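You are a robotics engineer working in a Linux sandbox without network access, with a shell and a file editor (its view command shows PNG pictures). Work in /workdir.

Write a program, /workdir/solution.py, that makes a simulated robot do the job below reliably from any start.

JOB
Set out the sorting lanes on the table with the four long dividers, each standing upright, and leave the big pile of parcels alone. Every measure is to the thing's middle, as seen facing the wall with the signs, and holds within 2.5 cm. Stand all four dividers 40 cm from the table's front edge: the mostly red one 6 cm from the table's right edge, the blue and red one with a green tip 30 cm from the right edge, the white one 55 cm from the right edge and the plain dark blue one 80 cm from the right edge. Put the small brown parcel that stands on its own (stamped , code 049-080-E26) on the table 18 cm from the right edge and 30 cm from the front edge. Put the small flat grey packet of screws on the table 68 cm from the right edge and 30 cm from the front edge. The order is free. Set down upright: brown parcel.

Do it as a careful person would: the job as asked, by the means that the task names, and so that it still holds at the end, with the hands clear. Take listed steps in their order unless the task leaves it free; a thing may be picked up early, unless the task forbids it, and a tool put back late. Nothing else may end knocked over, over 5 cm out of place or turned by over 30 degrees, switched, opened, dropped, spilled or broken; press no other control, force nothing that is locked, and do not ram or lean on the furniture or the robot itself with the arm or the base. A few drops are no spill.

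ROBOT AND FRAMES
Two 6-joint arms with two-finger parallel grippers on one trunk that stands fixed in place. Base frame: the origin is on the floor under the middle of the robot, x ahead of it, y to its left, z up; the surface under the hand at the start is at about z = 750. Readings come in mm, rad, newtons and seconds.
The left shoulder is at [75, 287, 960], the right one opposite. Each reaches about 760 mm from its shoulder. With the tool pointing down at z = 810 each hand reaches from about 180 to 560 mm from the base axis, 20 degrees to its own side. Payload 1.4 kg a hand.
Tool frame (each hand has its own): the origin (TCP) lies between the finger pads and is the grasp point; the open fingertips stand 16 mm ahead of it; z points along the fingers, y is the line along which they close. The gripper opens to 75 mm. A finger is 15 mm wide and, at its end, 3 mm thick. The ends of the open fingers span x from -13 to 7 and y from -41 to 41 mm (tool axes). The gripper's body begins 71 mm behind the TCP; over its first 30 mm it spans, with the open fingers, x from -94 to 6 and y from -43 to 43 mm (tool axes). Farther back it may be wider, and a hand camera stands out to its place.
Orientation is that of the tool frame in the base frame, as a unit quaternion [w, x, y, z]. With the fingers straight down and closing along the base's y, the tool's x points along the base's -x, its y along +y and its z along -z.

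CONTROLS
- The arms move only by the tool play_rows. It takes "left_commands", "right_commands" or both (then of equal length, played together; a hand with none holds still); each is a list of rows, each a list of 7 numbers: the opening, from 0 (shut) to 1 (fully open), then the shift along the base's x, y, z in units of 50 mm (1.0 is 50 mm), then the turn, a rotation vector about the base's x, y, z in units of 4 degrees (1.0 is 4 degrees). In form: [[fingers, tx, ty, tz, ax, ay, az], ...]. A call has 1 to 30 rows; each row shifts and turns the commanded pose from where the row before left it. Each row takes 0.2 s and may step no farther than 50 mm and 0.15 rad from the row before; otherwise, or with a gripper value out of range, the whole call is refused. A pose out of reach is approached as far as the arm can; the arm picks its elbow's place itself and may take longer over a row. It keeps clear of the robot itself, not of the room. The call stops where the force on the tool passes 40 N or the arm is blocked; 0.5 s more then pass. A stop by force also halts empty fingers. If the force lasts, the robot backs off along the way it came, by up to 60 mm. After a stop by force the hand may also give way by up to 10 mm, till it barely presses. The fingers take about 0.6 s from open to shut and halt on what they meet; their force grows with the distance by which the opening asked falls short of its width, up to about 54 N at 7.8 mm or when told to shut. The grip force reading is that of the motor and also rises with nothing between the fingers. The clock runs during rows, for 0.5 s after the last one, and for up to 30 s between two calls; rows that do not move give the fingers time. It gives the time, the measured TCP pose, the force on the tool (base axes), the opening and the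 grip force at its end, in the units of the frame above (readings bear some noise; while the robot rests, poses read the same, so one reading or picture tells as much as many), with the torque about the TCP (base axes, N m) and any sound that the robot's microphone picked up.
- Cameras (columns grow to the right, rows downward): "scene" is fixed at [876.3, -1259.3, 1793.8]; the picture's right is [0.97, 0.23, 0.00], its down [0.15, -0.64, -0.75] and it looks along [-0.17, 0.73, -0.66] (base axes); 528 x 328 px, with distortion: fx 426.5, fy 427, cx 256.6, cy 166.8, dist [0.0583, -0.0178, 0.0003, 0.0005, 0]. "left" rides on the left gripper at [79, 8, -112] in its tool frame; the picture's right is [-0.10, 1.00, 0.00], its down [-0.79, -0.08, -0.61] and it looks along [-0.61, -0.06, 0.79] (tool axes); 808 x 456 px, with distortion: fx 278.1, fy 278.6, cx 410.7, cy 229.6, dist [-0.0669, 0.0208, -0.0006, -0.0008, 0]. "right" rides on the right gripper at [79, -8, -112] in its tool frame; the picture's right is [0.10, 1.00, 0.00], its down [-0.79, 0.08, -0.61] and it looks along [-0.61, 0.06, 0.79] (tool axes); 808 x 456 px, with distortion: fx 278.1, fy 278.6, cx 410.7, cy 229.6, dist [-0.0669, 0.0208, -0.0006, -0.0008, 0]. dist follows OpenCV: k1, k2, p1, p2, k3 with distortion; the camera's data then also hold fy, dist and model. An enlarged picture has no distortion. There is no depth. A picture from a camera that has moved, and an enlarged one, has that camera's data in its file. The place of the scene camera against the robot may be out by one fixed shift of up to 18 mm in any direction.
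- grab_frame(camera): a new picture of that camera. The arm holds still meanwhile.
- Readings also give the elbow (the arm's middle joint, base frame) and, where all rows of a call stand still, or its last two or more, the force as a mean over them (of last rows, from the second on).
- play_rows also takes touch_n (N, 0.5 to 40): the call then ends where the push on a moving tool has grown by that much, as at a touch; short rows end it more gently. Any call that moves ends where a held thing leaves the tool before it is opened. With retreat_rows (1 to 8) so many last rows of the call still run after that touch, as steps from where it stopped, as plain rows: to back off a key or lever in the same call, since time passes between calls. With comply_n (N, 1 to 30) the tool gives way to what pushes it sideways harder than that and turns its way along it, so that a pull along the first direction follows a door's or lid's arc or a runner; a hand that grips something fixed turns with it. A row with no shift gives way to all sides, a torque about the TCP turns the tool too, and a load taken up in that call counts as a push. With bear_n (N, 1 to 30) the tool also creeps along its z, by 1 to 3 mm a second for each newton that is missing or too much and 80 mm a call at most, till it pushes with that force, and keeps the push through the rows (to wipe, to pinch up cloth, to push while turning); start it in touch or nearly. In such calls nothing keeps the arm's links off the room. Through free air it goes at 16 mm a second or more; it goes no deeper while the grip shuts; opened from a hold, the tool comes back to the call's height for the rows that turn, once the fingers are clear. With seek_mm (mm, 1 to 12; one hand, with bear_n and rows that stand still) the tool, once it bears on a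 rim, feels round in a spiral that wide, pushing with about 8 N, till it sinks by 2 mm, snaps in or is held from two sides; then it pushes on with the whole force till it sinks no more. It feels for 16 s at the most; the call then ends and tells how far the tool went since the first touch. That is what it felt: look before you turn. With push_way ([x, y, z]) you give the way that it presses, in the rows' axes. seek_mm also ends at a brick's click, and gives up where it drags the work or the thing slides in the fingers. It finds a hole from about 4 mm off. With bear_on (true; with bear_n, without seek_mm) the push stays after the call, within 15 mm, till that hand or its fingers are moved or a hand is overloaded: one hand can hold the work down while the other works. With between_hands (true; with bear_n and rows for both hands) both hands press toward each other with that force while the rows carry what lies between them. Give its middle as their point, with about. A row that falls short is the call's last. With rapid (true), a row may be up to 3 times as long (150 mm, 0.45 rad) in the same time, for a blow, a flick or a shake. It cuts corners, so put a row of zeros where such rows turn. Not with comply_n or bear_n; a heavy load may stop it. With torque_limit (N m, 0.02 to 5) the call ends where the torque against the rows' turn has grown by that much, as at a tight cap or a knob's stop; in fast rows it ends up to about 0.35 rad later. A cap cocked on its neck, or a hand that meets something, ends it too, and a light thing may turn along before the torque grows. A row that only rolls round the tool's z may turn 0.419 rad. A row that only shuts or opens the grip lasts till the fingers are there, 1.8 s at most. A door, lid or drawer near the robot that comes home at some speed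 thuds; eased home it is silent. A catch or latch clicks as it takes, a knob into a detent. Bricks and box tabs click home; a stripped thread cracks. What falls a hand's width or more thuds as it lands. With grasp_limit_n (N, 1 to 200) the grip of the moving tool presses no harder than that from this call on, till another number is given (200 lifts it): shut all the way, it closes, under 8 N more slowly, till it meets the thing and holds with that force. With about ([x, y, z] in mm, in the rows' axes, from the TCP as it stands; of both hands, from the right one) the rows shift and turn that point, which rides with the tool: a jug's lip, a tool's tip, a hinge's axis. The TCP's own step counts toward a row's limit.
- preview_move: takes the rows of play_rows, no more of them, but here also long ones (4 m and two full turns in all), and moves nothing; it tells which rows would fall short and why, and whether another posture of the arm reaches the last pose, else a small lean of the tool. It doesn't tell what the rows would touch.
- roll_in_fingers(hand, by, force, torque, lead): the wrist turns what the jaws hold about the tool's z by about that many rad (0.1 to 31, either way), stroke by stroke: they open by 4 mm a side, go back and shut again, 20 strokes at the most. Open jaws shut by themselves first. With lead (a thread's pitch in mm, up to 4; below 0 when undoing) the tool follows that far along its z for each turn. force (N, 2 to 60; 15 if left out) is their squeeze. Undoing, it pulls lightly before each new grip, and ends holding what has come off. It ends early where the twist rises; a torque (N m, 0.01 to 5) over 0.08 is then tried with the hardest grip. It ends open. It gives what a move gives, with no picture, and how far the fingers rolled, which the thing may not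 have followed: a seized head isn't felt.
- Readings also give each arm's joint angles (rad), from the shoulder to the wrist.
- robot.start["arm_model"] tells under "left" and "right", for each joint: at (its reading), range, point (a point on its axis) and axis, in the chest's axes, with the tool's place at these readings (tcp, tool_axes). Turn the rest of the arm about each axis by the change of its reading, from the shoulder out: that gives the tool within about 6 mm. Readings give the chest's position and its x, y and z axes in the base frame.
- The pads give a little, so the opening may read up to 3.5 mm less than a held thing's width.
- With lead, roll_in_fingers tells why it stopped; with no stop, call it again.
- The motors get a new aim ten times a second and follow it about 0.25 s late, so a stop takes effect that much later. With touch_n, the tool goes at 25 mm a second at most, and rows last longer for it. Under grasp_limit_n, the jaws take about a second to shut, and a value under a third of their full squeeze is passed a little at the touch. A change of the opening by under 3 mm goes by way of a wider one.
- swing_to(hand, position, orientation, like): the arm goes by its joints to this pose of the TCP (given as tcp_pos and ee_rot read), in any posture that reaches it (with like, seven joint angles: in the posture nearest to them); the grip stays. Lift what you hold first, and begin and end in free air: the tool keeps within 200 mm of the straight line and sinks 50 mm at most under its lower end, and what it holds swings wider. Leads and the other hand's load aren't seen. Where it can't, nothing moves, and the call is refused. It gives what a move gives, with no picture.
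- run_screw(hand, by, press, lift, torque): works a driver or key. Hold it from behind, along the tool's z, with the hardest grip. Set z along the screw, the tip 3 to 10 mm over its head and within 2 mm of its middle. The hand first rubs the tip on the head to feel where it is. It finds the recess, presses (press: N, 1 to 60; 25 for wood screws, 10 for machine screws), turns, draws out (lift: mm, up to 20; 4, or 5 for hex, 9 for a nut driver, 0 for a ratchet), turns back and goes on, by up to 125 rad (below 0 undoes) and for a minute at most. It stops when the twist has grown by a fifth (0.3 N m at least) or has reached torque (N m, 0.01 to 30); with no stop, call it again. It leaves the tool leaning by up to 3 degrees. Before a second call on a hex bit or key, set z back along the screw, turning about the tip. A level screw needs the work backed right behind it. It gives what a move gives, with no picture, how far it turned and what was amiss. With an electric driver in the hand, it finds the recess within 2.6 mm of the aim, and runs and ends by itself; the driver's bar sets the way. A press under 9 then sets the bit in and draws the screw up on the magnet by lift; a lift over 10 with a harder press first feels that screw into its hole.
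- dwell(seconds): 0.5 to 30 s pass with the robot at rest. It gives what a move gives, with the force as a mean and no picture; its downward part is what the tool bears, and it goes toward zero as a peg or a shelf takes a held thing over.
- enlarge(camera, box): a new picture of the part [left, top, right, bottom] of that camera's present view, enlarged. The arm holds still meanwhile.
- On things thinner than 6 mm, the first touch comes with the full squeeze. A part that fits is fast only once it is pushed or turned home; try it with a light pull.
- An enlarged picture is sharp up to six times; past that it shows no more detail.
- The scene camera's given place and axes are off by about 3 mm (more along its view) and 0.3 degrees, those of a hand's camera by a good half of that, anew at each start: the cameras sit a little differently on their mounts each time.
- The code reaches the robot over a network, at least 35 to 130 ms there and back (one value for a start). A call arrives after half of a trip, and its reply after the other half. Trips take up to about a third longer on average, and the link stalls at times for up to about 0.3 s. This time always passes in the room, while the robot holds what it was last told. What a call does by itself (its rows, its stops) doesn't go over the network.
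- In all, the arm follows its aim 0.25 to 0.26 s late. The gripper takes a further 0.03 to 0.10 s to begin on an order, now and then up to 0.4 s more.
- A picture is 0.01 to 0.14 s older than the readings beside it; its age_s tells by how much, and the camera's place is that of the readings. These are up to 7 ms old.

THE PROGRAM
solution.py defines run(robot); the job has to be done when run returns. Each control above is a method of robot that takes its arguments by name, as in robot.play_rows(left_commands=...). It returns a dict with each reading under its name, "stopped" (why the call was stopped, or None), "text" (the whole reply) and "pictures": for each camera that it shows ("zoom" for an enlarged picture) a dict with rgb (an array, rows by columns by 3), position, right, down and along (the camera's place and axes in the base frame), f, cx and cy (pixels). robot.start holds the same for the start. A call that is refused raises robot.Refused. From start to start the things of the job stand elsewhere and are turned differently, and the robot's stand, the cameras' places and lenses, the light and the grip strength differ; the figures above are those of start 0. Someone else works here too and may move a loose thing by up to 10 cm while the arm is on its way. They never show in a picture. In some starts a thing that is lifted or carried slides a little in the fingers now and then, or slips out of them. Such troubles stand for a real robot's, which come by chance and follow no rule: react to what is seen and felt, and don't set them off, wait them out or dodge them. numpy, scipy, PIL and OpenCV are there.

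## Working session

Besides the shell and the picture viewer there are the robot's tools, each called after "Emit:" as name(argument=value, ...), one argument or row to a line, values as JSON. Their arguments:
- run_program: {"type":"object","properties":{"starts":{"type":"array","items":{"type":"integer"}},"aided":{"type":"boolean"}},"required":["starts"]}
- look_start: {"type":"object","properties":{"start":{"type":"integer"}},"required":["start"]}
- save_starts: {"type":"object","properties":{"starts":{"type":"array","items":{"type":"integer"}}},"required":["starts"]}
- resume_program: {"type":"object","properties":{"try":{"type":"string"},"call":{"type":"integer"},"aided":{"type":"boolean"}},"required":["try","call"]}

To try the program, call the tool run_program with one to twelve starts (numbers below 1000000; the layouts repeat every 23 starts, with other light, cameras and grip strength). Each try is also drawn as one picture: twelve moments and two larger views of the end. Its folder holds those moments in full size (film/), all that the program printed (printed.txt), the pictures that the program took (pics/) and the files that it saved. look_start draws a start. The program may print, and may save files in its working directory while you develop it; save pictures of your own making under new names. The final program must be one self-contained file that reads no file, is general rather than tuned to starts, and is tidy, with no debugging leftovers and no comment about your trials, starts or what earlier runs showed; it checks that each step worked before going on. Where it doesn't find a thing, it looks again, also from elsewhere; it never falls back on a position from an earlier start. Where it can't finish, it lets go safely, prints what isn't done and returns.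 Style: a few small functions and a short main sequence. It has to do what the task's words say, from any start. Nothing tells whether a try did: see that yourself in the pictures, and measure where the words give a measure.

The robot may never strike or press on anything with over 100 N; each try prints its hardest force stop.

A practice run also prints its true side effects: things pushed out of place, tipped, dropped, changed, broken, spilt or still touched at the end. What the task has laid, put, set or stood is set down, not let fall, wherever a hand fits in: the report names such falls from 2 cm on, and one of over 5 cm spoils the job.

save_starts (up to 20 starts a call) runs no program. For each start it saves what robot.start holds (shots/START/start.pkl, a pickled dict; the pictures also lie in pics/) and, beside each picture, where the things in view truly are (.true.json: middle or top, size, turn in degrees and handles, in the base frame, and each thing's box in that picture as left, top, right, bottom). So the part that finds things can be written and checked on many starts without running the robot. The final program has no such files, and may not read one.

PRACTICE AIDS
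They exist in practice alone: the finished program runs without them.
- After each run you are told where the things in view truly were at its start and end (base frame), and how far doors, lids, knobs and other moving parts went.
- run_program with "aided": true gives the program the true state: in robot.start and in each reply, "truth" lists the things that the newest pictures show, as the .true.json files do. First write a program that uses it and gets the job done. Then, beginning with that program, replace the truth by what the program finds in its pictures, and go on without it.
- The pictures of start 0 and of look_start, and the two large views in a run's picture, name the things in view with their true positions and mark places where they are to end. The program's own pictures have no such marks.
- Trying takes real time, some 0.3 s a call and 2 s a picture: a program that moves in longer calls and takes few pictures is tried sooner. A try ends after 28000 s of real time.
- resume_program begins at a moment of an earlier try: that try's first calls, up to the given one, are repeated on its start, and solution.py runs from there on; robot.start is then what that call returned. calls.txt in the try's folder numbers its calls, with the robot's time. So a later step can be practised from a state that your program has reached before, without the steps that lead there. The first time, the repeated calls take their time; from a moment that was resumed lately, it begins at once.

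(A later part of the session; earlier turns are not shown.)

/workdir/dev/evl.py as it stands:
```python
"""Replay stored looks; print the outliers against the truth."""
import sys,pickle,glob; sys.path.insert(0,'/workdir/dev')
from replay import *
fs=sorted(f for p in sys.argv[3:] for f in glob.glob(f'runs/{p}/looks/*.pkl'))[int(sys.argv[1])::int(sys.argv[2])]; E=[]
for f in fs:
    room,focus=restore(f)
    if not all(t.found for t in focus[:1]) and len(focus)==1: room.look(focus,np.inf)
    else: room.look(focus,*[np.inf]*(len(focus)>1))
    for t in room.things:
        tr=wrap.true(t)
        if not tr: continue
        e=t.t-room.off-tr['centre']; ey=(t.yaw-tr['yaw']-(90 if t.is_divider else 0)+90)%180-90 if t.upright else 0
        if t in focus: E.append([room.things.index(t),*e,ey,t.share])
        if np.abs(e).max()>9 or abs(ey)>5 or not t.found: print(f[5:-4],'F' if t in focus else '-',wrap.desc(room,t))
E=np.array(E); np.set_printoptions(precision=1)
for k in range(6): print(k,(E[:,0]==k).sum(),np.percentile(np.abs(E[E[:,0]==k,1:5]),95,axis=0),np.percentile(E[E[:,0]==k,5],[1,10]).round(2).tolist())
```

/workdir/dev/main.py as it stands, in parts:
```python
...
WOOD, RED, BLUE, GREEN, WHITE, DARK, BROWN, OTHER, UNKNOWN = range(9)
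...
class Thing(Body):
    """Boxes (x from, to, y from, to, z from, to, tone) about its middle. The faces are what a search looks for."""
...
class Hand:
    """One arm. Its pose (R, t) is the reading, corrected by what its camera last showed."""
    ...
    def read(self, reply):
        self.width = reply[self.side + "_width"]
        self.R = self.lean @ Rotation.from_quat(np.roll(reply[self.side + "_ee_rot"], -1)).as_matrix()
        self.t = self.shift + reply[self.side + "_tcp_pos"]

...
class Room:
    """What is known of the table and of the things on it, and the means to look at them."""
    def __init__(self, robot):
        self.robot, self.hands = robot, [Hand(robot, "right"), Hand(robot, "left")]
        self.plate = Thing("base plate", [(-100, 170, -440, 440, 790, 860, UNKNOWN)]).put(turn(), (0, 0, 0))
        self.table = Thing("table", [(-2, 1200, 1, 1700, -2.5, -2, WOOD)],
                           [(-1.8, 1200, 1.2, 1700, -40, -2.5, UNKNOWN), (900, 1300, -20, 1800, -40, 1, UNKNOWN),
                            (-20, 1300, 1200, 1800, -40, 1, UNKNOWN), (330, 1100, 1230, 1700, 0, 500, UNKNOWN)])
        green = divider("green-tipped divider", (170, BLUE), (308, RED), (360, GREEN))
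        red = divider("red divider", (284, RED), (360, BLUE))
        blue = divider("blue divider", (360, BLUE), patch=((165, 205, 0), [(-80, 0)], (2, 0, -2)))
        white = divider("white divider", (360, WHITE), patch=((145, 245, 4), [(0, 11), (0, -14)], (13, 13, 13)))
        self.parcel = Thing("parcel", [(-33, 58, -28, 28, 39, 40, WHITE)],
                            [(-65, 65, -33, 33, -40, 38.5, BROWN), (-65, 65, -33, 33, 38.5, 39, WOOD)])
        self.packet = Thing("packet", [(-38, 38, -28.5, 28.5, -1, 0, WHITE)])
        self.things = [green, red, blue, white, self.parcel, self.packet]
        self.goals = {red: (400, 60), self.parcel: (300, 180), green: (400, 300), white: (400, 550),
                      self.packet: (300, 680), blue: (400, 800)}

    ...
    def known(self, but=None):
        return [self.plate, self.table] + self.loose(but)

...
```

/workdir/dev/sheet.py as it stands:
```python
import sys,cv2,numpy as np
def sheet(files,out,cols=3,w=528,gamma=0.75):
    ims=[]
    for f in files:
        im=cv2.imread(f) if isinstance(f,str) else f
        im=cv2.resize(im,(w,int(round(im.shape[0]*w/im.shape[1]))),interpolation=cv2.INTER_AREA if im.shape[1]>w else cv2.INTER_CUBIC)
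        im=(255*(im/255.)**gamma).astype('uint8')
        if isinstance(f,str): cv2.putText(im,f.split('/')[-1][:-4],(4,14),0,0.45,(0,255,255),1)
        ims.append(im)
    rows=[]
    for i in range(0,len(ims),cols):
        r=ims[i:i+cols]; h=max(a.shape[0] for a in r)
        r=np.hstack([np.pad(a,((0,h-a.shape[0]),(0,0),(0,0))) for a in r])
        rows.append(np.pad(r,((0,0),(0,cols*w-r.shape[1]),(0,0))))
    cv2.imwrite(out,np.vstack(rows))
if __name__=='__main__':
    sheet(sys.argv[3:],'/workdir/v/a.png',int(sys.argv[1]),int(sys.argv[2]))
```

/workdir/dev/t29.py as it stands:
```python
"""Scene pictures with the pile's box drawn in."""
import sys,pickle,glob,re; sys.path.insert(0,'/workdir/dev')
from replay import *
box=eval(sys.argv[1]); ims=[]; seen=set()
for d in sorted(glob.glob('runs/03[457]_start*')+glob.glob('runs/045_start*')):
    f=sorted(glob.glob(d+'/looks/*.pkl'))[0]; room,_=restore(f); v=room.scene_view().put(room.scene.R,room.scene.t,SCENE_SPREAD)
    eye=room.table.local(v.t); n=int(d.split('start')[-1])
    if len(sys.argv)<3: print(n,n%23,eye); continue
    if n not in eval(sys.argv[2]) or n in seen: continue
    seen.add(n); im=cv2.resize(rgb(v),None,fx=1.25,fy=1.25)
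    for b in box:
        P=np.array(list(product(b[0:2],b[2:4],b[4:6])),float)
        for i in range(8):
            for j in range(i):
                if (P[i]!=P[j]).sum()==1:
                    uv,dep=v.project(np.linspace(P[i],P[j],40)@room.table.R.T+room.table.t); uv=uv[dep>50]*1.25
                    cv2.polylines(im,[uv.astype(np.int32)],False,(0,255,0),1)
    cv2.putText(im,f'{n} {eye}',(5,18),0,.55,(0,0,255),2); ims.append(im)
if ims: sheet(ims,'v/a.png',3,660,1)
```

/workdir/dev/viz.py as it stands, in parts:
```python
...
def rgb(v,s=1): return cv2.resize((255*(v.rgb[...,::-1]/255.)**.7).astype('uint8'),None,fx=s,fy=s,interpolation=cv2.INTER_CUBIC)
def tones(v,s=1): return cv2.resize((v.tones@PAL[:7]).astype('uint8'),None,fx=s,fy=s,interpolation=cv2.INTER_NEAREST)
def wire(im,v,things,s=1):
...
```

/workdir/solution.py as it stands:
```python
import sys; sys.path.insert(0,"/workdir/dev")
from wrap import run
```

View /workdir/v/a.png

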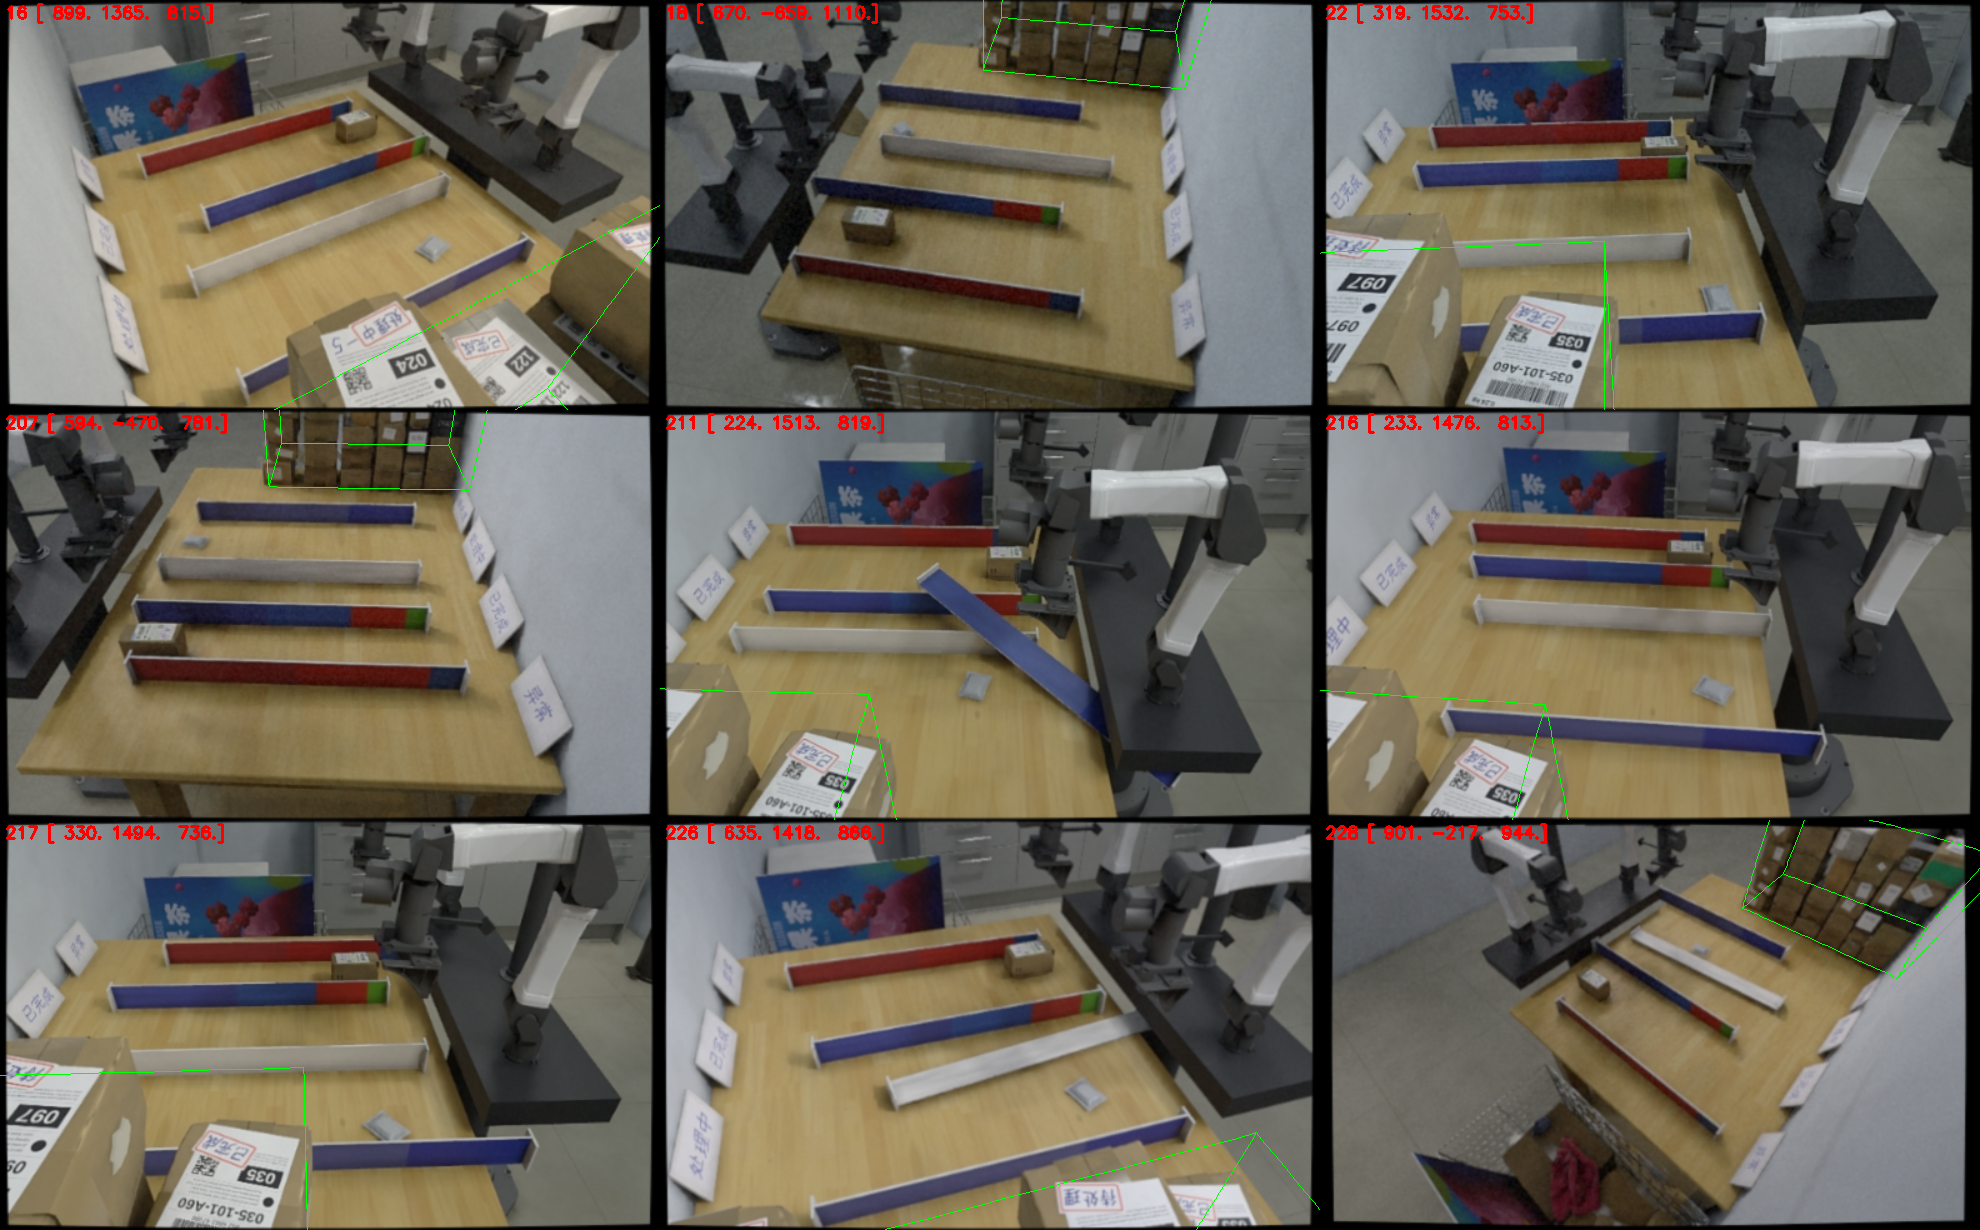

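```bash
cd /workdir; python3 dev/t29.py '[(320,1100,1205,1700,0,520)]' '(217,216,22,211,16,226,209,1,220)'
```

```text
(no output)
```

View /workdir/v/a.png

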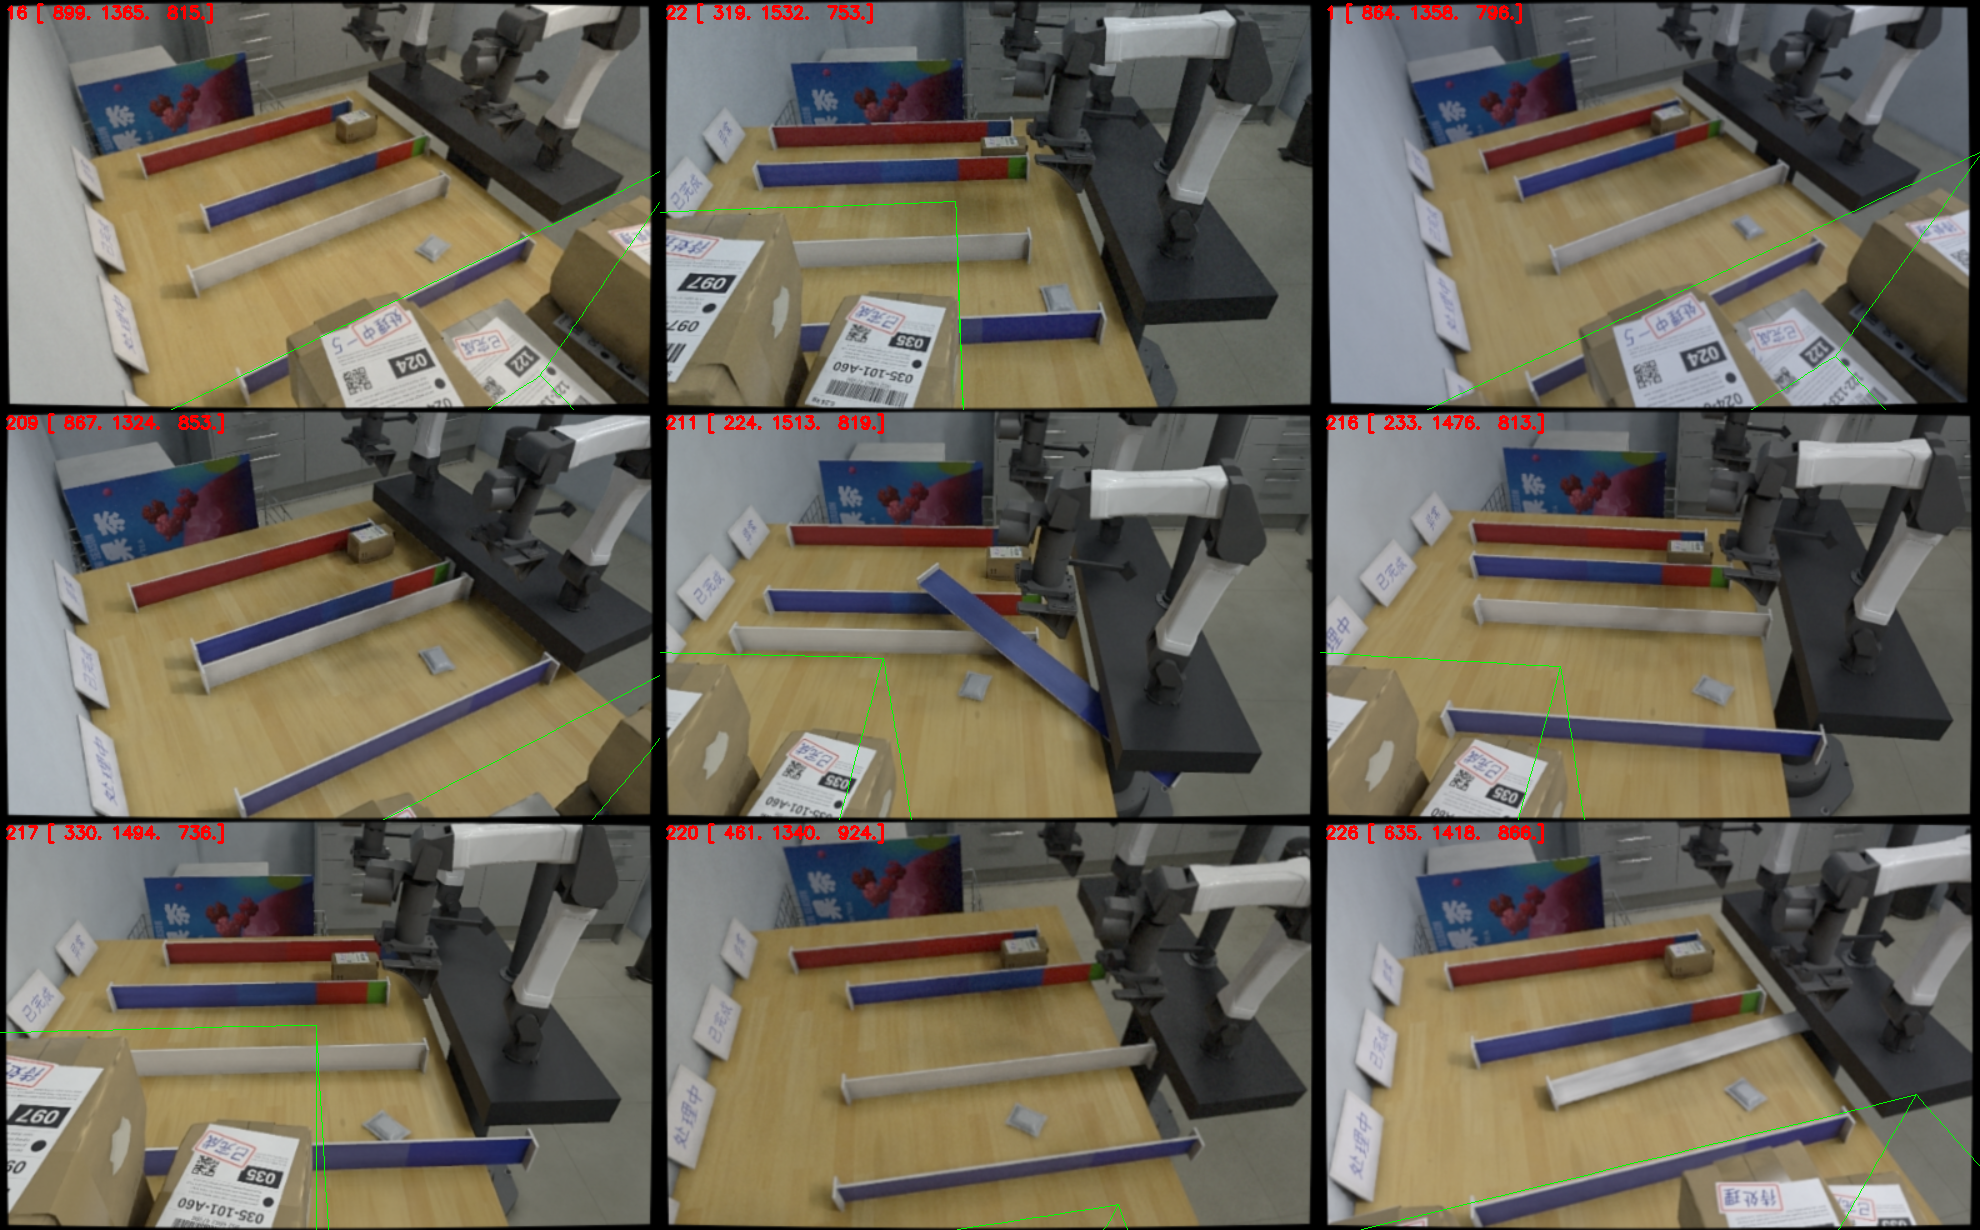

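```bash
cd /workdir; python3 - <<'EOF'
s=open('dev/main.py').read()
a='''        self.table = Thing("table", [(-2, 1200, 1, 1700, -2.5, -2, WOOD)],
                           [(-1.8, 1200, 1.2, 1700, -40, -2.5, UNKNOWN), (900, 1300, -20, 1800, -40, 1, UNKNOWN),
                            (-20, 1300, 1200, 1800, -40, 1, UNKNOWN), (330, 1100, 1230, 1700, 0, 500, UNKNOWN)])
'''
b='''        # The table's origin is its front right corner. Its rim, its far parts and the pile are left unread.
        self.table = Thing("table", [(-2, 1200, 1, 1700, -2.5, -2, WOOD)],
                           [(-1.8, 1200, 1.2, 1700, -40, -2.5, UNKNOWN), (900, 1300, -20, 1800, -40, 1, UNKNOWN),
                            (-20, 1300, 1200, 1800, -40, 1, UNKNOWN), (320, 1100, 1205, 1700, 0, 525, UNKNOWN)])
'''
assert a in s; open('dev/main.py','w').write(s.replace(a,b))
EOF
G="045_start217 045_start216 035_start22 037_start16 037_start1 045_start226 045_start211 034_start10"
for i in 0 1; do OMP_NUM_THREADS=1 OPENBLAS_NUM_THREADS=1 timeout 570 python3 dev/evl.py $i 2 $G > /tmp/e$i.txt 2>&1 & done; wait; cat /tmp/e0.txt /tmp/e1.txt | cut -c1-150
```

```text
034_start10/looks/097 - parce [ 463. -280.  790.] -88.6 sh0.41 e[-7. -5. -0.] ey-87.6 tilt0
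034_start10/looks/113 - parce [ 463. -280.  790.] -88.6 sh0.32 e[-7. -5. -0.] ey-87.6 tilt0
045_start217/looks/024 - white [495. 218. 786.] -0.1 sh0.77 e[-95.   1.   0.] ey-0.1 tilt0
045_start217/looks/039 - white [495. 218. 786.] -0.1 sh0.71 e[-95.   1.   0.] ey-0.1 tilt0
045_start217/looks/063 - white [495. 217. 786.] -0.0 sh0.81 e[-95.   0.   0.] ey-0.0 tilt0
045_start217/looks/097 - white [495. 217. 786.] 0.1 sh0.84 e[-95.   0.   0.] ey0.1 tilt0
045_start217/looks/112 - white [495. 217. 786.] 0.1 sh0.80 e[-95.   0.   0.] ey0.1 tilt0
0 62 [1.1 1.  0.  0.5] [0.82, 0.84]
1 64 [3.  1.6 0.  0.7] [0.66, 0.81]
2 74 [4.  1.9 1.3 0.4] [0.68, 0.73]
3 68 [1.9 1.7 0.2 0.5] [0.86, 0.87]
4 51 [3.1 2.  0.  2.6] [0.53, 0.57]
5 59 [2.2 2.1 0.  0.8] [0.7, 0.73]
034_start10/looks/092 - parce [ 463. -280.  790.] -88.6 sh0.47 e[-7. -5. -0.] ey-87.6 tilt0
034_start10/looks/106 - parce [ 463. -280.  790.] -88.6 sh0.46 e[-7. -5. -0.] ey-87.6 tilt0
034_start10/looks/118 - parce [ 463. -280.  790.] -88.6 sh0.40 e[-7. -5. -0.] ey-87.6 tilt0
045_start217/looks/020 - white [495. 218. 786.] -0.1 sh0.77 e[-95.   1.   0.] ey-0.1 tilt0
045_start217/looks/030 - white [495. 218. 786.] -0.1 sh0.74 e[-95.   1.   0.] ey-0.1 tilt0
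045_start217/looks/044 - white [495. 218. 786.] -0.1 sh0.71 e[-95.   1.   0.] ey-0.1 tilt0
045_start217/looks/058 - white [495. 217. 786.] -0.0 sh0.82 e[-95.   0.   0.] ey-0.0 tilt0
045_start217/looks/071 - white [495. 217. 786.] -0.0 sh0.83 e[-95.   0.   0.] ey-0.0 tilt0
045_start217/looks/092 - white [495. 217. 786.] 0.1 sh0.84 e[-95.   0.   0.] ey0.1 tilt0
045_start217/looks/105 - white [495. 217. 786.] 0.1 sh0.84 e[-95.   0.   0.] ey0.1 tilt0
045_start217/looks/117 - white [495. 217. 786.] 0.1 sh0.77 e[-95.   0.   0.] ey0.1 tilt0
0 43 [1.4 1.5 0.9 0.4] [0.79, 0.81]
1 43 [2.6 1.4 1.  0.6] [0.59, 0.77]
2 49 [3.4 1.5 1.1 0.5] [0.66, 0.73]
3 49 [2.1 2.  1.4 0.4] [0.85, 0.87]
4 34 [3.3 1.1 0.  2.5] [0.5, 0.53]
5 35 [2.2 2.5 0.  0.7] [0.71, 0.73]
```

```bash
cd /workdir; cp dev/main.py solution.py; cp dev/main.py dev/main_046.py; python3 -c "import ast;ast.parse(open('solution.py').read())"; grep -n "^import\|^from\|open(" solution.py
```

```text
7:from itertools import product
9:import cv2
10:import numpy as np
11:from scipy.spatial.transform import Rotation
```

Emit:
run_program(
  starts=[1000,1001,1002,1003,1004,1005,1006,1007,1008,1009,1010,1011],
)

```text
start 1000: the program ran to its end; ended at 275 s after 264 calls; force stops 0; side effects: none; picture: runs/046_start1000/film.png
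truly, at the start (base frame, mm): divider middle [613.0, -383.0, 786.0], turned -90.0 degrees; sorting table top [745.0, 50.0, 750.0], turned -90.0 degrees; parcel middle [300.0, -160.0, 790.0], turned 0.0 degrees; green-tipped divider middle [601.0, -65.0, 786.0], turned -90.0 degrees; divider middle [650.0, 213.0, 786.0], turned -90.0 degrees; screw packet middle [451.0, 308.0, 758.0], turned 26.0 degrees; divider middle [471.0, 508.0, 786.0], turned -90.0 degrees
truly, at the end (base frame, mm): divider middle [528.0, -399.0, 786.0], turned -89.0 degrees; sorting table top [745.0, 50.0, 750.0], turned -90.0 degrees; parcel middle [418.0, -280.0, 790.0], turned -1.0 degrees; green-tipped divider middle [528.0, -164.0, 786.0], turned -91.0 degrees; divider middle [528.0, 84.0, 786.0], turned -91.0 degrees; screw packet middle [420.0, 222.0, 758.0], turned 0.0 degrees; divider middle [530.0, 338.0, 786.0], turned -90.0 degrees

start 1001: the program ran to its end; ended at 463 s after 442 calls; force stops 0; side effects: none; picture: runs/046_start1001/film.png
truly, at the start (base frame, mm): divider middle [433.0, -239.0, 759.0], turned 0.0 degrees; sorting table top [845.0, 50.0, 750.0], turned -90.0 degrees; parcel middle [400.0, -159.0, 790.0], turned -1.0 degrees; green-tipped divider middle [545.0, -11.0, 786.0], turned -90.0 degrees; divider middle [554.0, 211.0, 786.0], turned -90.0 degrees; screw packet middle [493.0, 342.0, 758.0], turned -27.0 degrees; divider middle [701.0, 506.0, 786.0], turned -90.0 degrees
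truly, at the end (base frame, mm): divider middle [621.0, -400.0, 786.0], turned -89.0 degrees; parcel middle [525.0, -282.0, 790.0], turned 0.0 degrees; green-tipped divider middle [618.0, -155.0, 786.0], turned -90.0 degrees; divider middle [619.0, 88.0, 786.0], turned -89.0 degrees; screw packet middle [519.0, 224.0, 758.0], turned 0.0 degrees; divider middle [621.0, 341.0, 786.0], turned -90.0 degrees

start 1002: the program ran to its end; ended at 306 s after 270 calls; force stops 0; side effects: none; picture: runs/046_start1002/film.png
truly, at the start (base frame, mm): divider middle [706.0, -244.0, 786.0], turned -90.0 degrees; sorting table top [845.0, 50.0, 750.0], turned -90.0 degrees; parcel middle [400.0, -160.0, 790.0], turned 0.0 degrees; green-tipped divider middle [538.0, -70.0, 786.0], turned -90.0 degrees; divider middle [534.0, 240.0, 786.0], turned -90.0 degrees; screw packet middle [501.0, 358.0, 758.0], turned -36.0 degrees; divider middle [538.0, 485.0, 786.0], turned -90.0 degrees
truly, at the end (base frame, mm): divider middle [621.0, -405.0, 786.0], turned -91.0 degrees; sorting table top [845.0, 50.0, 750.0], turned -90.0 degrees; parcel middle [522.0, -284.0, 790.0], turned 0.0 degrees; green-tipped divider middle [617.0, -161.0, 786.0], turned -91.0 degrees; divider middle [622.0, 86.0, 786.0], turned -91.0 degrees; screw packet middle [520.0, 224.0, 758.0], turned 0.0 degrees; divider middle [621.0, 339.0, 786.0], turned -92.0 degrees

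start 1003: the program ran to its end; ended at 300 s after 284 calls; force stops 0; side effects: none; picture: runs/046_start1003/film.png
truly, at the start (base frame, mm): divider middle [657.0, -265.0, 786.0], turned -90.0 degrees; sorting table top [795.0, 50.0, 750.0], turned -90.0 degrees; parcel middle [350.0, -160.0, 790.0], turned 0.0 degrees; green-tipped divider middle [668.0, 46.0, 786.0], turned -90.0 degrees; divider middle [695.0, 253.0, 786.0], turned -90.0 degrees; screw packet middle [513.0, 372.0, 758.0], turned -93.0 degrees; divider middle [678.0, 528.0, 786.0], turned -90.0 degrees
truly, at the end (base frame, mm): divider middle [570.0, -404.0, 786.0], turned -91.0 degrees; sorting table top [795.0, 50.0, 750.0], turned -90.0 degrees; parcel middle [473.0, -279.0, 790.0], turned -2.0 degrees; green-tipped divider middle [568.0, -157.0, 786.0], turned -90.0 degrees; divider middle [571.0, 87.0, 786.0], turned -91.0 degrees; screw packet middle [471.0, 219.0, 758.0], turned 179.0 degrees; divider middle [571.0, 338.0, 786.0], turned -92.0 degrees

start 1004: the program ran to its end; ended at 299 s after 269 calls; force stops 0; side effects: none; picture: runs/046_start1004/film.png
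truly, at the start (base frame, mm): divider middle [648.0, -337.0, 786.0], turned -90.0 degrees; sorting table top [845.0, 50.0, 750.0], turned -90.0 degrees; parcel middle [400.0, -160.0, 790.0], turned 0.0 degrees; green-tipped divider middle [569.0, 6.0, 786.0], turned -90.0 degrees; divider middle [641.0, 172.0, 786.0], turned -90.0 degrees; screw packet middle [334.0, 312.0, 758.0], turned 101.0 degrees; divider middle [543.0, 419.0, 786.0], turned -90.0 degrees
truly, at the end (base frame, mm): divider middle [620.0, -398.0, 786.0], turned -90.0 degrees; sorting table top [845.0, 50.0, 750.0], turned -90.0 degrees; parcel middle [522.0, -277.0, 790.0], turned -2.0 degrees; green-tipped divider middle [615.0, -161.0, 786.0], turned -91.0 degrees; divider middle [617.0, 88.0, 786.0], turned -90.0 degrees; screw packet middle [520.0, 214.0, 758.0], turned -180.0 degrees; divider middle [615.0, 338.0, 786.0], turned -90.0 degrees

start 1005: the program ran to its end; ended at 277 s after 265 calls; force stops 0; side effects: none; picture: runs/046_start1005/film.png
truly, at the start (base frame, mm): divider middle [668.0, -333.0, 786.0], turned -90.0 degrees; sorting table top [795.0, 0.0, 750.0], turned -90.0 degrees; parcel middle [350.0, -210.0, 790.0], turned 0.0 degrees; green-tipped divider middle [571.0, -21.0, 786.0], turned -90.0 degrees; divider middle [659.0, 168.0, 786.0], turned -90.0 degrees; screw packet middle [455.0, 326.0, 758.0], turned 17.0 degrees; divider middle [648.0, 453.0, 786.0], turned -90.0 degrees
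truly, at the end (base frame, mm): divider middle [573.0, -452.0, 786.0], turned -91.0 degrees; sorting table top [795.0, 0.0, 750.0], turned -90.0 degrees; parcel middle [475.0, -333.0, 790.0], turned -1.0 degrees; green-tipped divider middle [570.0, -213.0, 786.0], turned -91.0 degrees; divider middle [569.0, 37.0, 786.0], turned -91.0 degrees; screw packet middle [471.0, 175.0, 758.0], turned -1.0 degrees; divider middle [570.0, 288.0, 786.0], turned -91.0 degrees

start 1006: the program ran to its end; ended at 276 s after 252 calls; force stops 0; side effects: none; picture: runs/046_start1006/film.png
truly, at the start (base frame, mm): divider middle [570.0, -348.0, 786.0], turned -90.0 degrees; sorting table top [795.0, 50.0, 750.0], turned -90.0 degrees; parcel middle [350.0, -160.0, 790.0], turned 0.0 degrees; green-tipped divider middle [668.0, -4.0, 786.0], turned -90.0 degrees; divider middle [585.0, 165.0, 786.0], turned -90.0 degrees; screw packet middle [345.0, 317.0, 758.0], turned -32.0 degrees; divider middle [540.0, 455.0, 786.0], turned -90.0 degrees
truly, at the end (base frame, mm): divider middle [571.0, -396.0, 786.0], turned -89.0 degrees; parcel middle [472.0, -271.0, 790.0], turned -1.0 degrees; green-tipped divider middle [569.0, -159.0, 786.0], turned -91.0 degrees; divider middle [569.0, 91.0, 786.0], turned -90.0 degrees; screw packet middle [464.0, 221.0, 758.0], turned 0.0 degrees; divider middle [565.0, 339.0, 786.0], turned -91.0 degrees

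start 1007: the program ran to its end; ended at 283 s after 265 calls; force stops 0; side effects: none; picture: runs/046_start1007/film.png
truly, at the start (base frame, mm): divider middle [620.0, -364.0, 786.0], turned -90.0 degrees; sorting table top [845.0, 0.0, 750.0], turned -90.0 degrees; parcel middle [400.0, -210.0, 790.0], turned 0.0 degrees; green-tipped divider middle [550.0, -74.0, 786.0], turned -90.0 degrees; divider middle [684.0, 157.0, 786.0], turned -90.0 degrees; screw packet middle [347.0, 276.0, 758.0], turned -47.0 degrees; divider middle [580.0, 447.0, 786.0], turned -90.0 degrees
truly, at the end (base frame, mm): divider middle [619.0, -454.0, 786.0], turned -91.0 degrees; parcel middle [528.0, -331.0, 790.0], turned -1.0 degrees; green-tipped divider middle [620.0, -212.0, 786.0], turned -91.0 degrees; divider middle [621.0, 34.0, 786.0], turned -90.0 degrees; screw packet middle [519.0, 167.0, 758.0], turned 1.0 degrees; divider middle [621.0, 288.0, 786.0], turned -91.0 degrees

start 1008: the program ran to its end; ended at 493 s after 439 calls; force stops 0; side effects: none; picture: runs/046_start1008/film.png
truly, at the start (base frame, mm): divider middle [656.0, -307.0, 786.0], turned -92.0 degrees; sorting table top [795.0, 0.0, 750.0], turned -90.0 degrees; parcel middle [350.0, -210.0, 790.0], turned 0.0 degrees; green-tipped divider middle [595.0, 7.0, 786.0], turned -90.0 degrees; divider middle [443.0, 117.0, 761.0], turned -180.0 degrees; screw packet middle [385.0, 269.0, 758.0], turned -69.0 degrees; divider middle [606.0, 422.0, 786.0], turned -90.0 degrees
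truly, at the end (base frame, mm): divider middle [569.0, -451.0, 786.0], turned -91.0 degrees; parcel middle [470.0, -326.0, 790.0], turned -2.0 degrees; green-tipped divider middle [571.0, -207.0, 786.0], turned -91.0 degrees; divider middle [569.0, 44.0, 786.0], turned -90.0 degrees; screw packet middle [472.0, 174.0, 758.0], turned 1.0 degrees; divider middle [567.0, 287.0, 786.0], turned -90.0 degrees

start 1009: the program ran to its end; ended at 285 s after 285 calls; force stops 0; side effects: none; picture: runs/046_start1009/film.png
truly, at the start (base frame, mm): divider middle [555.0, -340.0, 786.0], turned -90.0 degrees; sorting table top [745.0, -50.0, 750.0], turned -90.0 degrees; parcel middle [300.0, -260.0, 790.0], turned 0.0 degrees; green-tipped divider middle [654.0, -93.0, 786.0], turned -90.0 degrees; divider middle [670.0, 71.0, 786.0], turned -90.0 degrees; screw packet middle [494.0, 252.0, 758.0], turned -107.0 degrees; divider middle [548.0, 406.0, 786.0], turned -90.0 degrees
truly, at the end (base frame, mm): divider middle [530.0, -501.0, 786.0], turned -92.0 degrees; parcel middle [422.0, -373.0, 790.0], turned -2.0 degrees; green-tipped divider middle [530.0, -257.0, 786.0], turned -91.0 degrees; divider middle [529.0, -10.0, 786.0], turned -91.0 degrees; screw packet middle [416.0, 124.0, 758.0], turned 180.0 degrees; divider middle [527.0, 240.0, 786.0], turned -90.0 degrees

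start 1010: the program ran to its end; ended at 778 s after 648 calls; force stops 0; side effects: divider tipped; divider was dropped, not set down; picture: runs/046_start1010/film.png
truly, at the start (base frame, mm): divider middle [695.0, -366.0, 786.0], turned -90.0 degrees; sorting table top [795.0, 0.0, 750.0], turned -90.0 degrees; parcel middle [350.0, -210.0, 790.0], turned 0.0 degrees; green-tipped divider middle [541.0, -38.0, 786.0], turned -90.0 degrees; divider middle [598.0, 191.0, 771.0], turned -63.0 degrees; screw packet middle [528.0, 289.0, 758.0], turned -171.0 degrees; divider middle [476.0, 484.0, 786.0], turned -90.0 degrees
truly, at the end (base frame, mm): divider middle [616.0, -572.0, 537.0], turned -67.0 degrees; sorting table top [795.0, 0.0, 750.0], turned -90.0 degrees; parcel middle [480.0, -503.0, 790.0], turned 0.0 degrees; green-tipped divider middle [575.0, -380.0, 786.0], turned -91.0 degrees; divider middle [572.0, -134.0, 786.0], turned -91.0 degrees; screw packet middle [528.0, 289.0, 758.0], turned -171.0 degrees; divider middle [476.0, 484.0, 786.0], turned -90.0 degrees
Not done: the red divider is not at its place.
Not done: the packet is not at its place.
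Not done: the blue divider is not at its place.

start 1011: the program ran to its end; ended at 320 s after 286 calls; force stops 0; side effects: none; picture: runs/046_start1011/film.png
truly, at the start (base frame, mm): divider middle [675.0, -360.0, 786.0], turned -90.0 degrees; sorting table top [795.0, 0.0, 750.0], turned -90.0 degrees; parcel middle [350.0, -210.0, 790.0], turned 0.0 degrees; green-tipped divider middle [655.0, -141.0, 786.0], turned -90.0 degrees; divider middle [697.0, 189.0, 786.0], turned -90.0 degrees; screw packet middle [289.0, 322.0, 758.0], turned -86.0 degrees; divider middle [595.0, 419.0, 786.0], turned -90.0 degrees
truly, at the end (base frame, mm): divider middle [571.0, -453.0, 786.0], turned -91.0 degrees; parcel middle [475.0, -333.0, 790.0], turned 1.0 degrees; green-tipped divider middle [571.0, -212.0, 786.0], turned -90.0 degrees; divider middle [570.0, 37.0, 786.0], turned -91.0 degrees; screw packet middle [468.0, 172.0, 758.0], turned 0.0 degrees; divider middle [569.0, 289.0, 786.0], turned -90.0 degrees
```

View /workdir/runs/046_start1010/film.png

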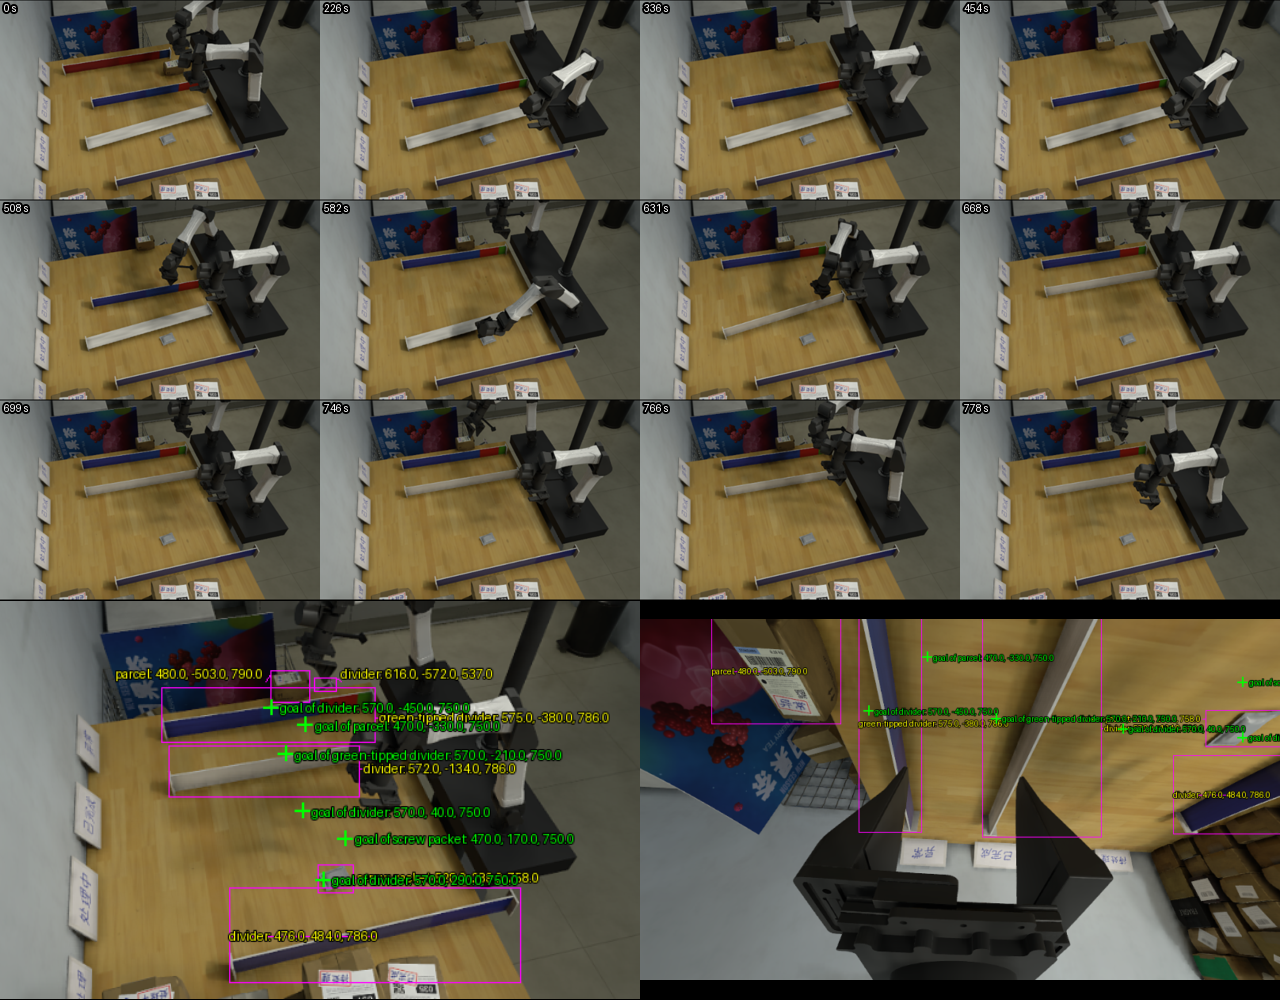

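```bash
cd /workdir; ls runs/046_start1010/pics | head -24 | tr '\n' ' '; ls runs/046_start1010/pics/*.png | wc -l; cat dev/x1.py | head -40; cat dev/t7.py | head -40
```

```text
000_left.json 000_left.png 000_right.json 000_right.png 000_scene.json 000_scene.png 003_right.json 003_right.png 004_left.json 004_left.png 008_right.json 008_right.png 009_left.json 009_left.png 010_scene.json 010_scene.png 014_right.json 014_right.png 015_left.json 015_left.png 016_scene.json 016_scene.png 020_right.json 020_right.png 326
"""Close-ups of a lying divider."""
import sys,pickle; sys.path.insert(0,'/workdir/dev')
import wrap,main
from main import *
def body(robot):
    room=Room(robot); room.survey()
    b=[t for t in room.things if not t.upright][0]; wrap.log(b.R.round(2).tolist())
    hand=room.hands[int(b.t[1]>0)]; out=[]
    for x,z,p in ((420,960,0),(520,900,15),(600,860,30)):
        y=b.t[1]+np.tan(np.radians(b.yaw))*(x-b.t[0])
        hand.go(np.array([x,y,z]),tool(p,b.yaw)); room.look([b])
        v=hand.view(); far=b.t+b.R[:,0]*np.sign(b.R[0,0])*350; uv=v.project(far)[0]
        box=[int(c) for c in (max(uv[0]-70,0),max(uv[1]-40,0),min(uv[0]+70,807),min(uv[1]+40,455))]
        out.append(dict(zoom=robot.enlarge(camera=hand.side,box=box)['pictures'],pic=robot.pics[hand.side],R=v.R,t=v.t,b=(b.R,b.t)))
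    pickle.dump(out,open('close.pkl','wb'))
def run(robot): wrap.run(robot,body)
import sys,time,pickle,glob; sys.path.insert(0,'/workdir/dev')
from p1 import *
from colstat import named
from viz import *
from sheet import sheet
from multiprocessing import Pool
cv2.setNumThreads(1)
np.set_printoptions(precision=0,suppress=True,linewidth=170)
def one(f):
    s=int(f.split('start')[1].split('/')[0]); D=pickle.load(open(f,'rb')); o=named(s%23)
    V=[View(D[k],SCENE_SPREAD if k=='scene' else HAND_SPREAD) for k in ('scene','redge','ledge','right','left')]
    room=Room(); t0=time.time(); c0=table_corner(V[1:3],[room.plate]); room.survey(V)
    tc=np.array([*(np.array(named(s%23)['parcel']['centre'][:2])-[180,300]),750])
    line=f"{s:3d} c0{c0-tc[:2]} tab{(room.table.t-tc)[:2]}"
    for m in room.things:
        e=(room.table.local(m.t)-(o[m.name]['centre']-tc))
        line+=f"|{m.name[:3]} {np.linalg.norm(e):.0f}{'L' if m.R[2,2]<.5 else ''}{'!' if o[m.name]['tilt']>5 else ''} {m.log}"
    if len(sys.argv)>1: sheet([wire(rgb(v),v,room.known()) for v in (V[0],V[2],V[4])],'v/a.png',3,660,1)
    return line+f' {time.time()-t0:.0f}s'
if __name__=='__main__':
    F=sorted(glob.glob('runs/02[34]_start*/data.pkl'),key=lambda f:int(f.split('start')[1].split('/')[0]))
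    if len(sys.argv)>1: F=[f for f in F if f.split('start')[1].split('/')[0] in sys.argv[1:]]
    for l in Pool(2).imap(one,F): print(l,flush=True)
```

```bash
cd /workdir; cat runs/046_start1010/pics/003_right.json | head -c 700; echo; cat dev/viz.py | head -40; cat > dev/surv.py <<'EOF'
"""Replay a survey from a try's pictures."""
import sys,json,glob; sys.path.insert(0,'/workdir/dev')
import main
from main import *
from viz import *
from sheet import sheet
np.set_printoptions(precision=0,suppress=True,linewidth=200)
def load(f):
    P=json.load(open(f[:-3]+'json')); P['rgb']=cv2.imread(f)[...,::-1].copy(); return P
class Fake:
    def __init__(s,d):
        s.files=[f for f in sorted(glob.glob(d+'/pics/*.png')) if '/000_' not in f]; s.pose={}
        s.start={f'{k}_{n}':v for k in('left','right') for n,v in dict(width=75,ee_rot=[1,0,0,0],tcp_pos=[0,0,0]).items()}
    def grab_frame(s,camera):
        f=s.files.pop(0); assert camera in f,(f,camera); return dict(pictures={camera:load(f)})
    def peek(s,camera): return load(next(f for f in s.files if camera in f))
MOUNT={'right':([79,-8,-112],[[.10,1,0],[-.79,.08,-.61],[-.61,.06,.79]]),'left':([79,8,-112],[[-.10,1,0],[-.79,-.08,-.61],[-.61,-.06,.79]])}
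def perch(h,*a):
    P=h.robot.peek(h.side); p,A=MOUNT[h.side]; C=np.array([P['right'],P['down'],P['along']]).T
    h.R=Rotation.from_matrix(C@np.array(A)).as_matrix(); h.t=np.array(P['position'])-h.R@p
Hand.perch=perch
def survey(d):
    room=Room(Fake(d)); S={}; f0=main.table_corner
    def tc(views,known): S['views']=views; S['corner']=f0(views,known); return S['corner']
    main.table_corner=tc
    try: room.survey()
    finally: main.table_corner=f0
    return room,S
if __name__=='__main__':
    room,S=survey(sys.argv[1]); print(S['corner'],room.table.t,room.table.yaw)
    for t in room.things: print(t.name,t.found,t.t,'%.1f'%t.yaw,t.upright)
    ims=[]
    for v in S['views']:
        ims+=[wire(rgb(v),v,room.known()),cv2.cvtColor((255*(v.tones[...,WOOD]+v.tones[...,BROWN])).astype('uint8'),cv2.COLOR_GRAY2BGR)]
    sheet(ims,'v/a.png',2,808,1)
EOF
python3 dev/surv.py runs/046_start1010
```

```text
{"position": [182.6, -486.2, 1105.6], "right": [-0.0891, 0.9957, 0.0261], "down": [0.9163, 0.0717, 0.394], "along": [0.3904, 0.059, -0.9187], "f": 278.1, "cx": 410.7, "cy": 229.6, "fy": 278.6, "dist": [-0.0669, 0.0208, -0.0006, -0.0008, 0], "model": "radial", "age_s": 0.053}
import cv2,numpy as np
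PAL=np.array([(90,170,210),(0,0,255),(255,60,0),(0,200,0),(255,255,255),(60,60,60),(20,70,120),(128,0,128),(128,128,0)],np.float32)
def rgb(v,s=1): return cv2.resize((255*(v.rgb[...,::-1]/255.)**.7).astype('uint8'),None,fx=s,fy=s,interpolation=cv2.INTER_CUBIC)
def tones(v,s=1): return cv2.resize((v.tones@PAL[:7]).astype('uint8'),None,fx=s,fy=s,interpolation=cv2.INTER_NEAREST)
def wire(im,v,things,s=1):
    for t in things:
        if not hasattr(t,'R'): continue
        for b in t.boxes(t.local(v.t)):
            if b[6]==8 and t.name!='plate': continue
            L=b[:6].reshape(3,2); V=np.array([[L[0,i],L[1,j],L[2,k]] for i in (0,1) for j in (0,1) for k in (0,1)])@t.R.T+t.t
            for i in range(8):
                for m in (1,2,4):
                    if not i&m:
                        uv,d=v.project(np.linspace(V[i],V[i|m],40)); uv=uv[(d>30)&(np.abs(uv).max(1)<3000)]
                        if len(uv)>1: cv2.polylines(im,[np.round(((uv+.5)*s-.5)*16).astype(np.int32)],False,(0,255,0) if t.name not in('table','plate') else (255,255,0),1,cv2.LINE_AA,4)
    return im
[ 160 -690] [ 175. -683.  750.] 0.45393362872160026
green-tipped divider True [541. -36. 786.] -0.1 True
red divider True [ 694. -365.  786.] -0.1 True
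blue divider False [ 818. -559.  786.] 11.0 True
white divider True [598. 191. 768.] 5.1 False
parcel True [ 348. -209.  790.] 2.2 True
packet True [524. 291. 758.] 9.3 True
```

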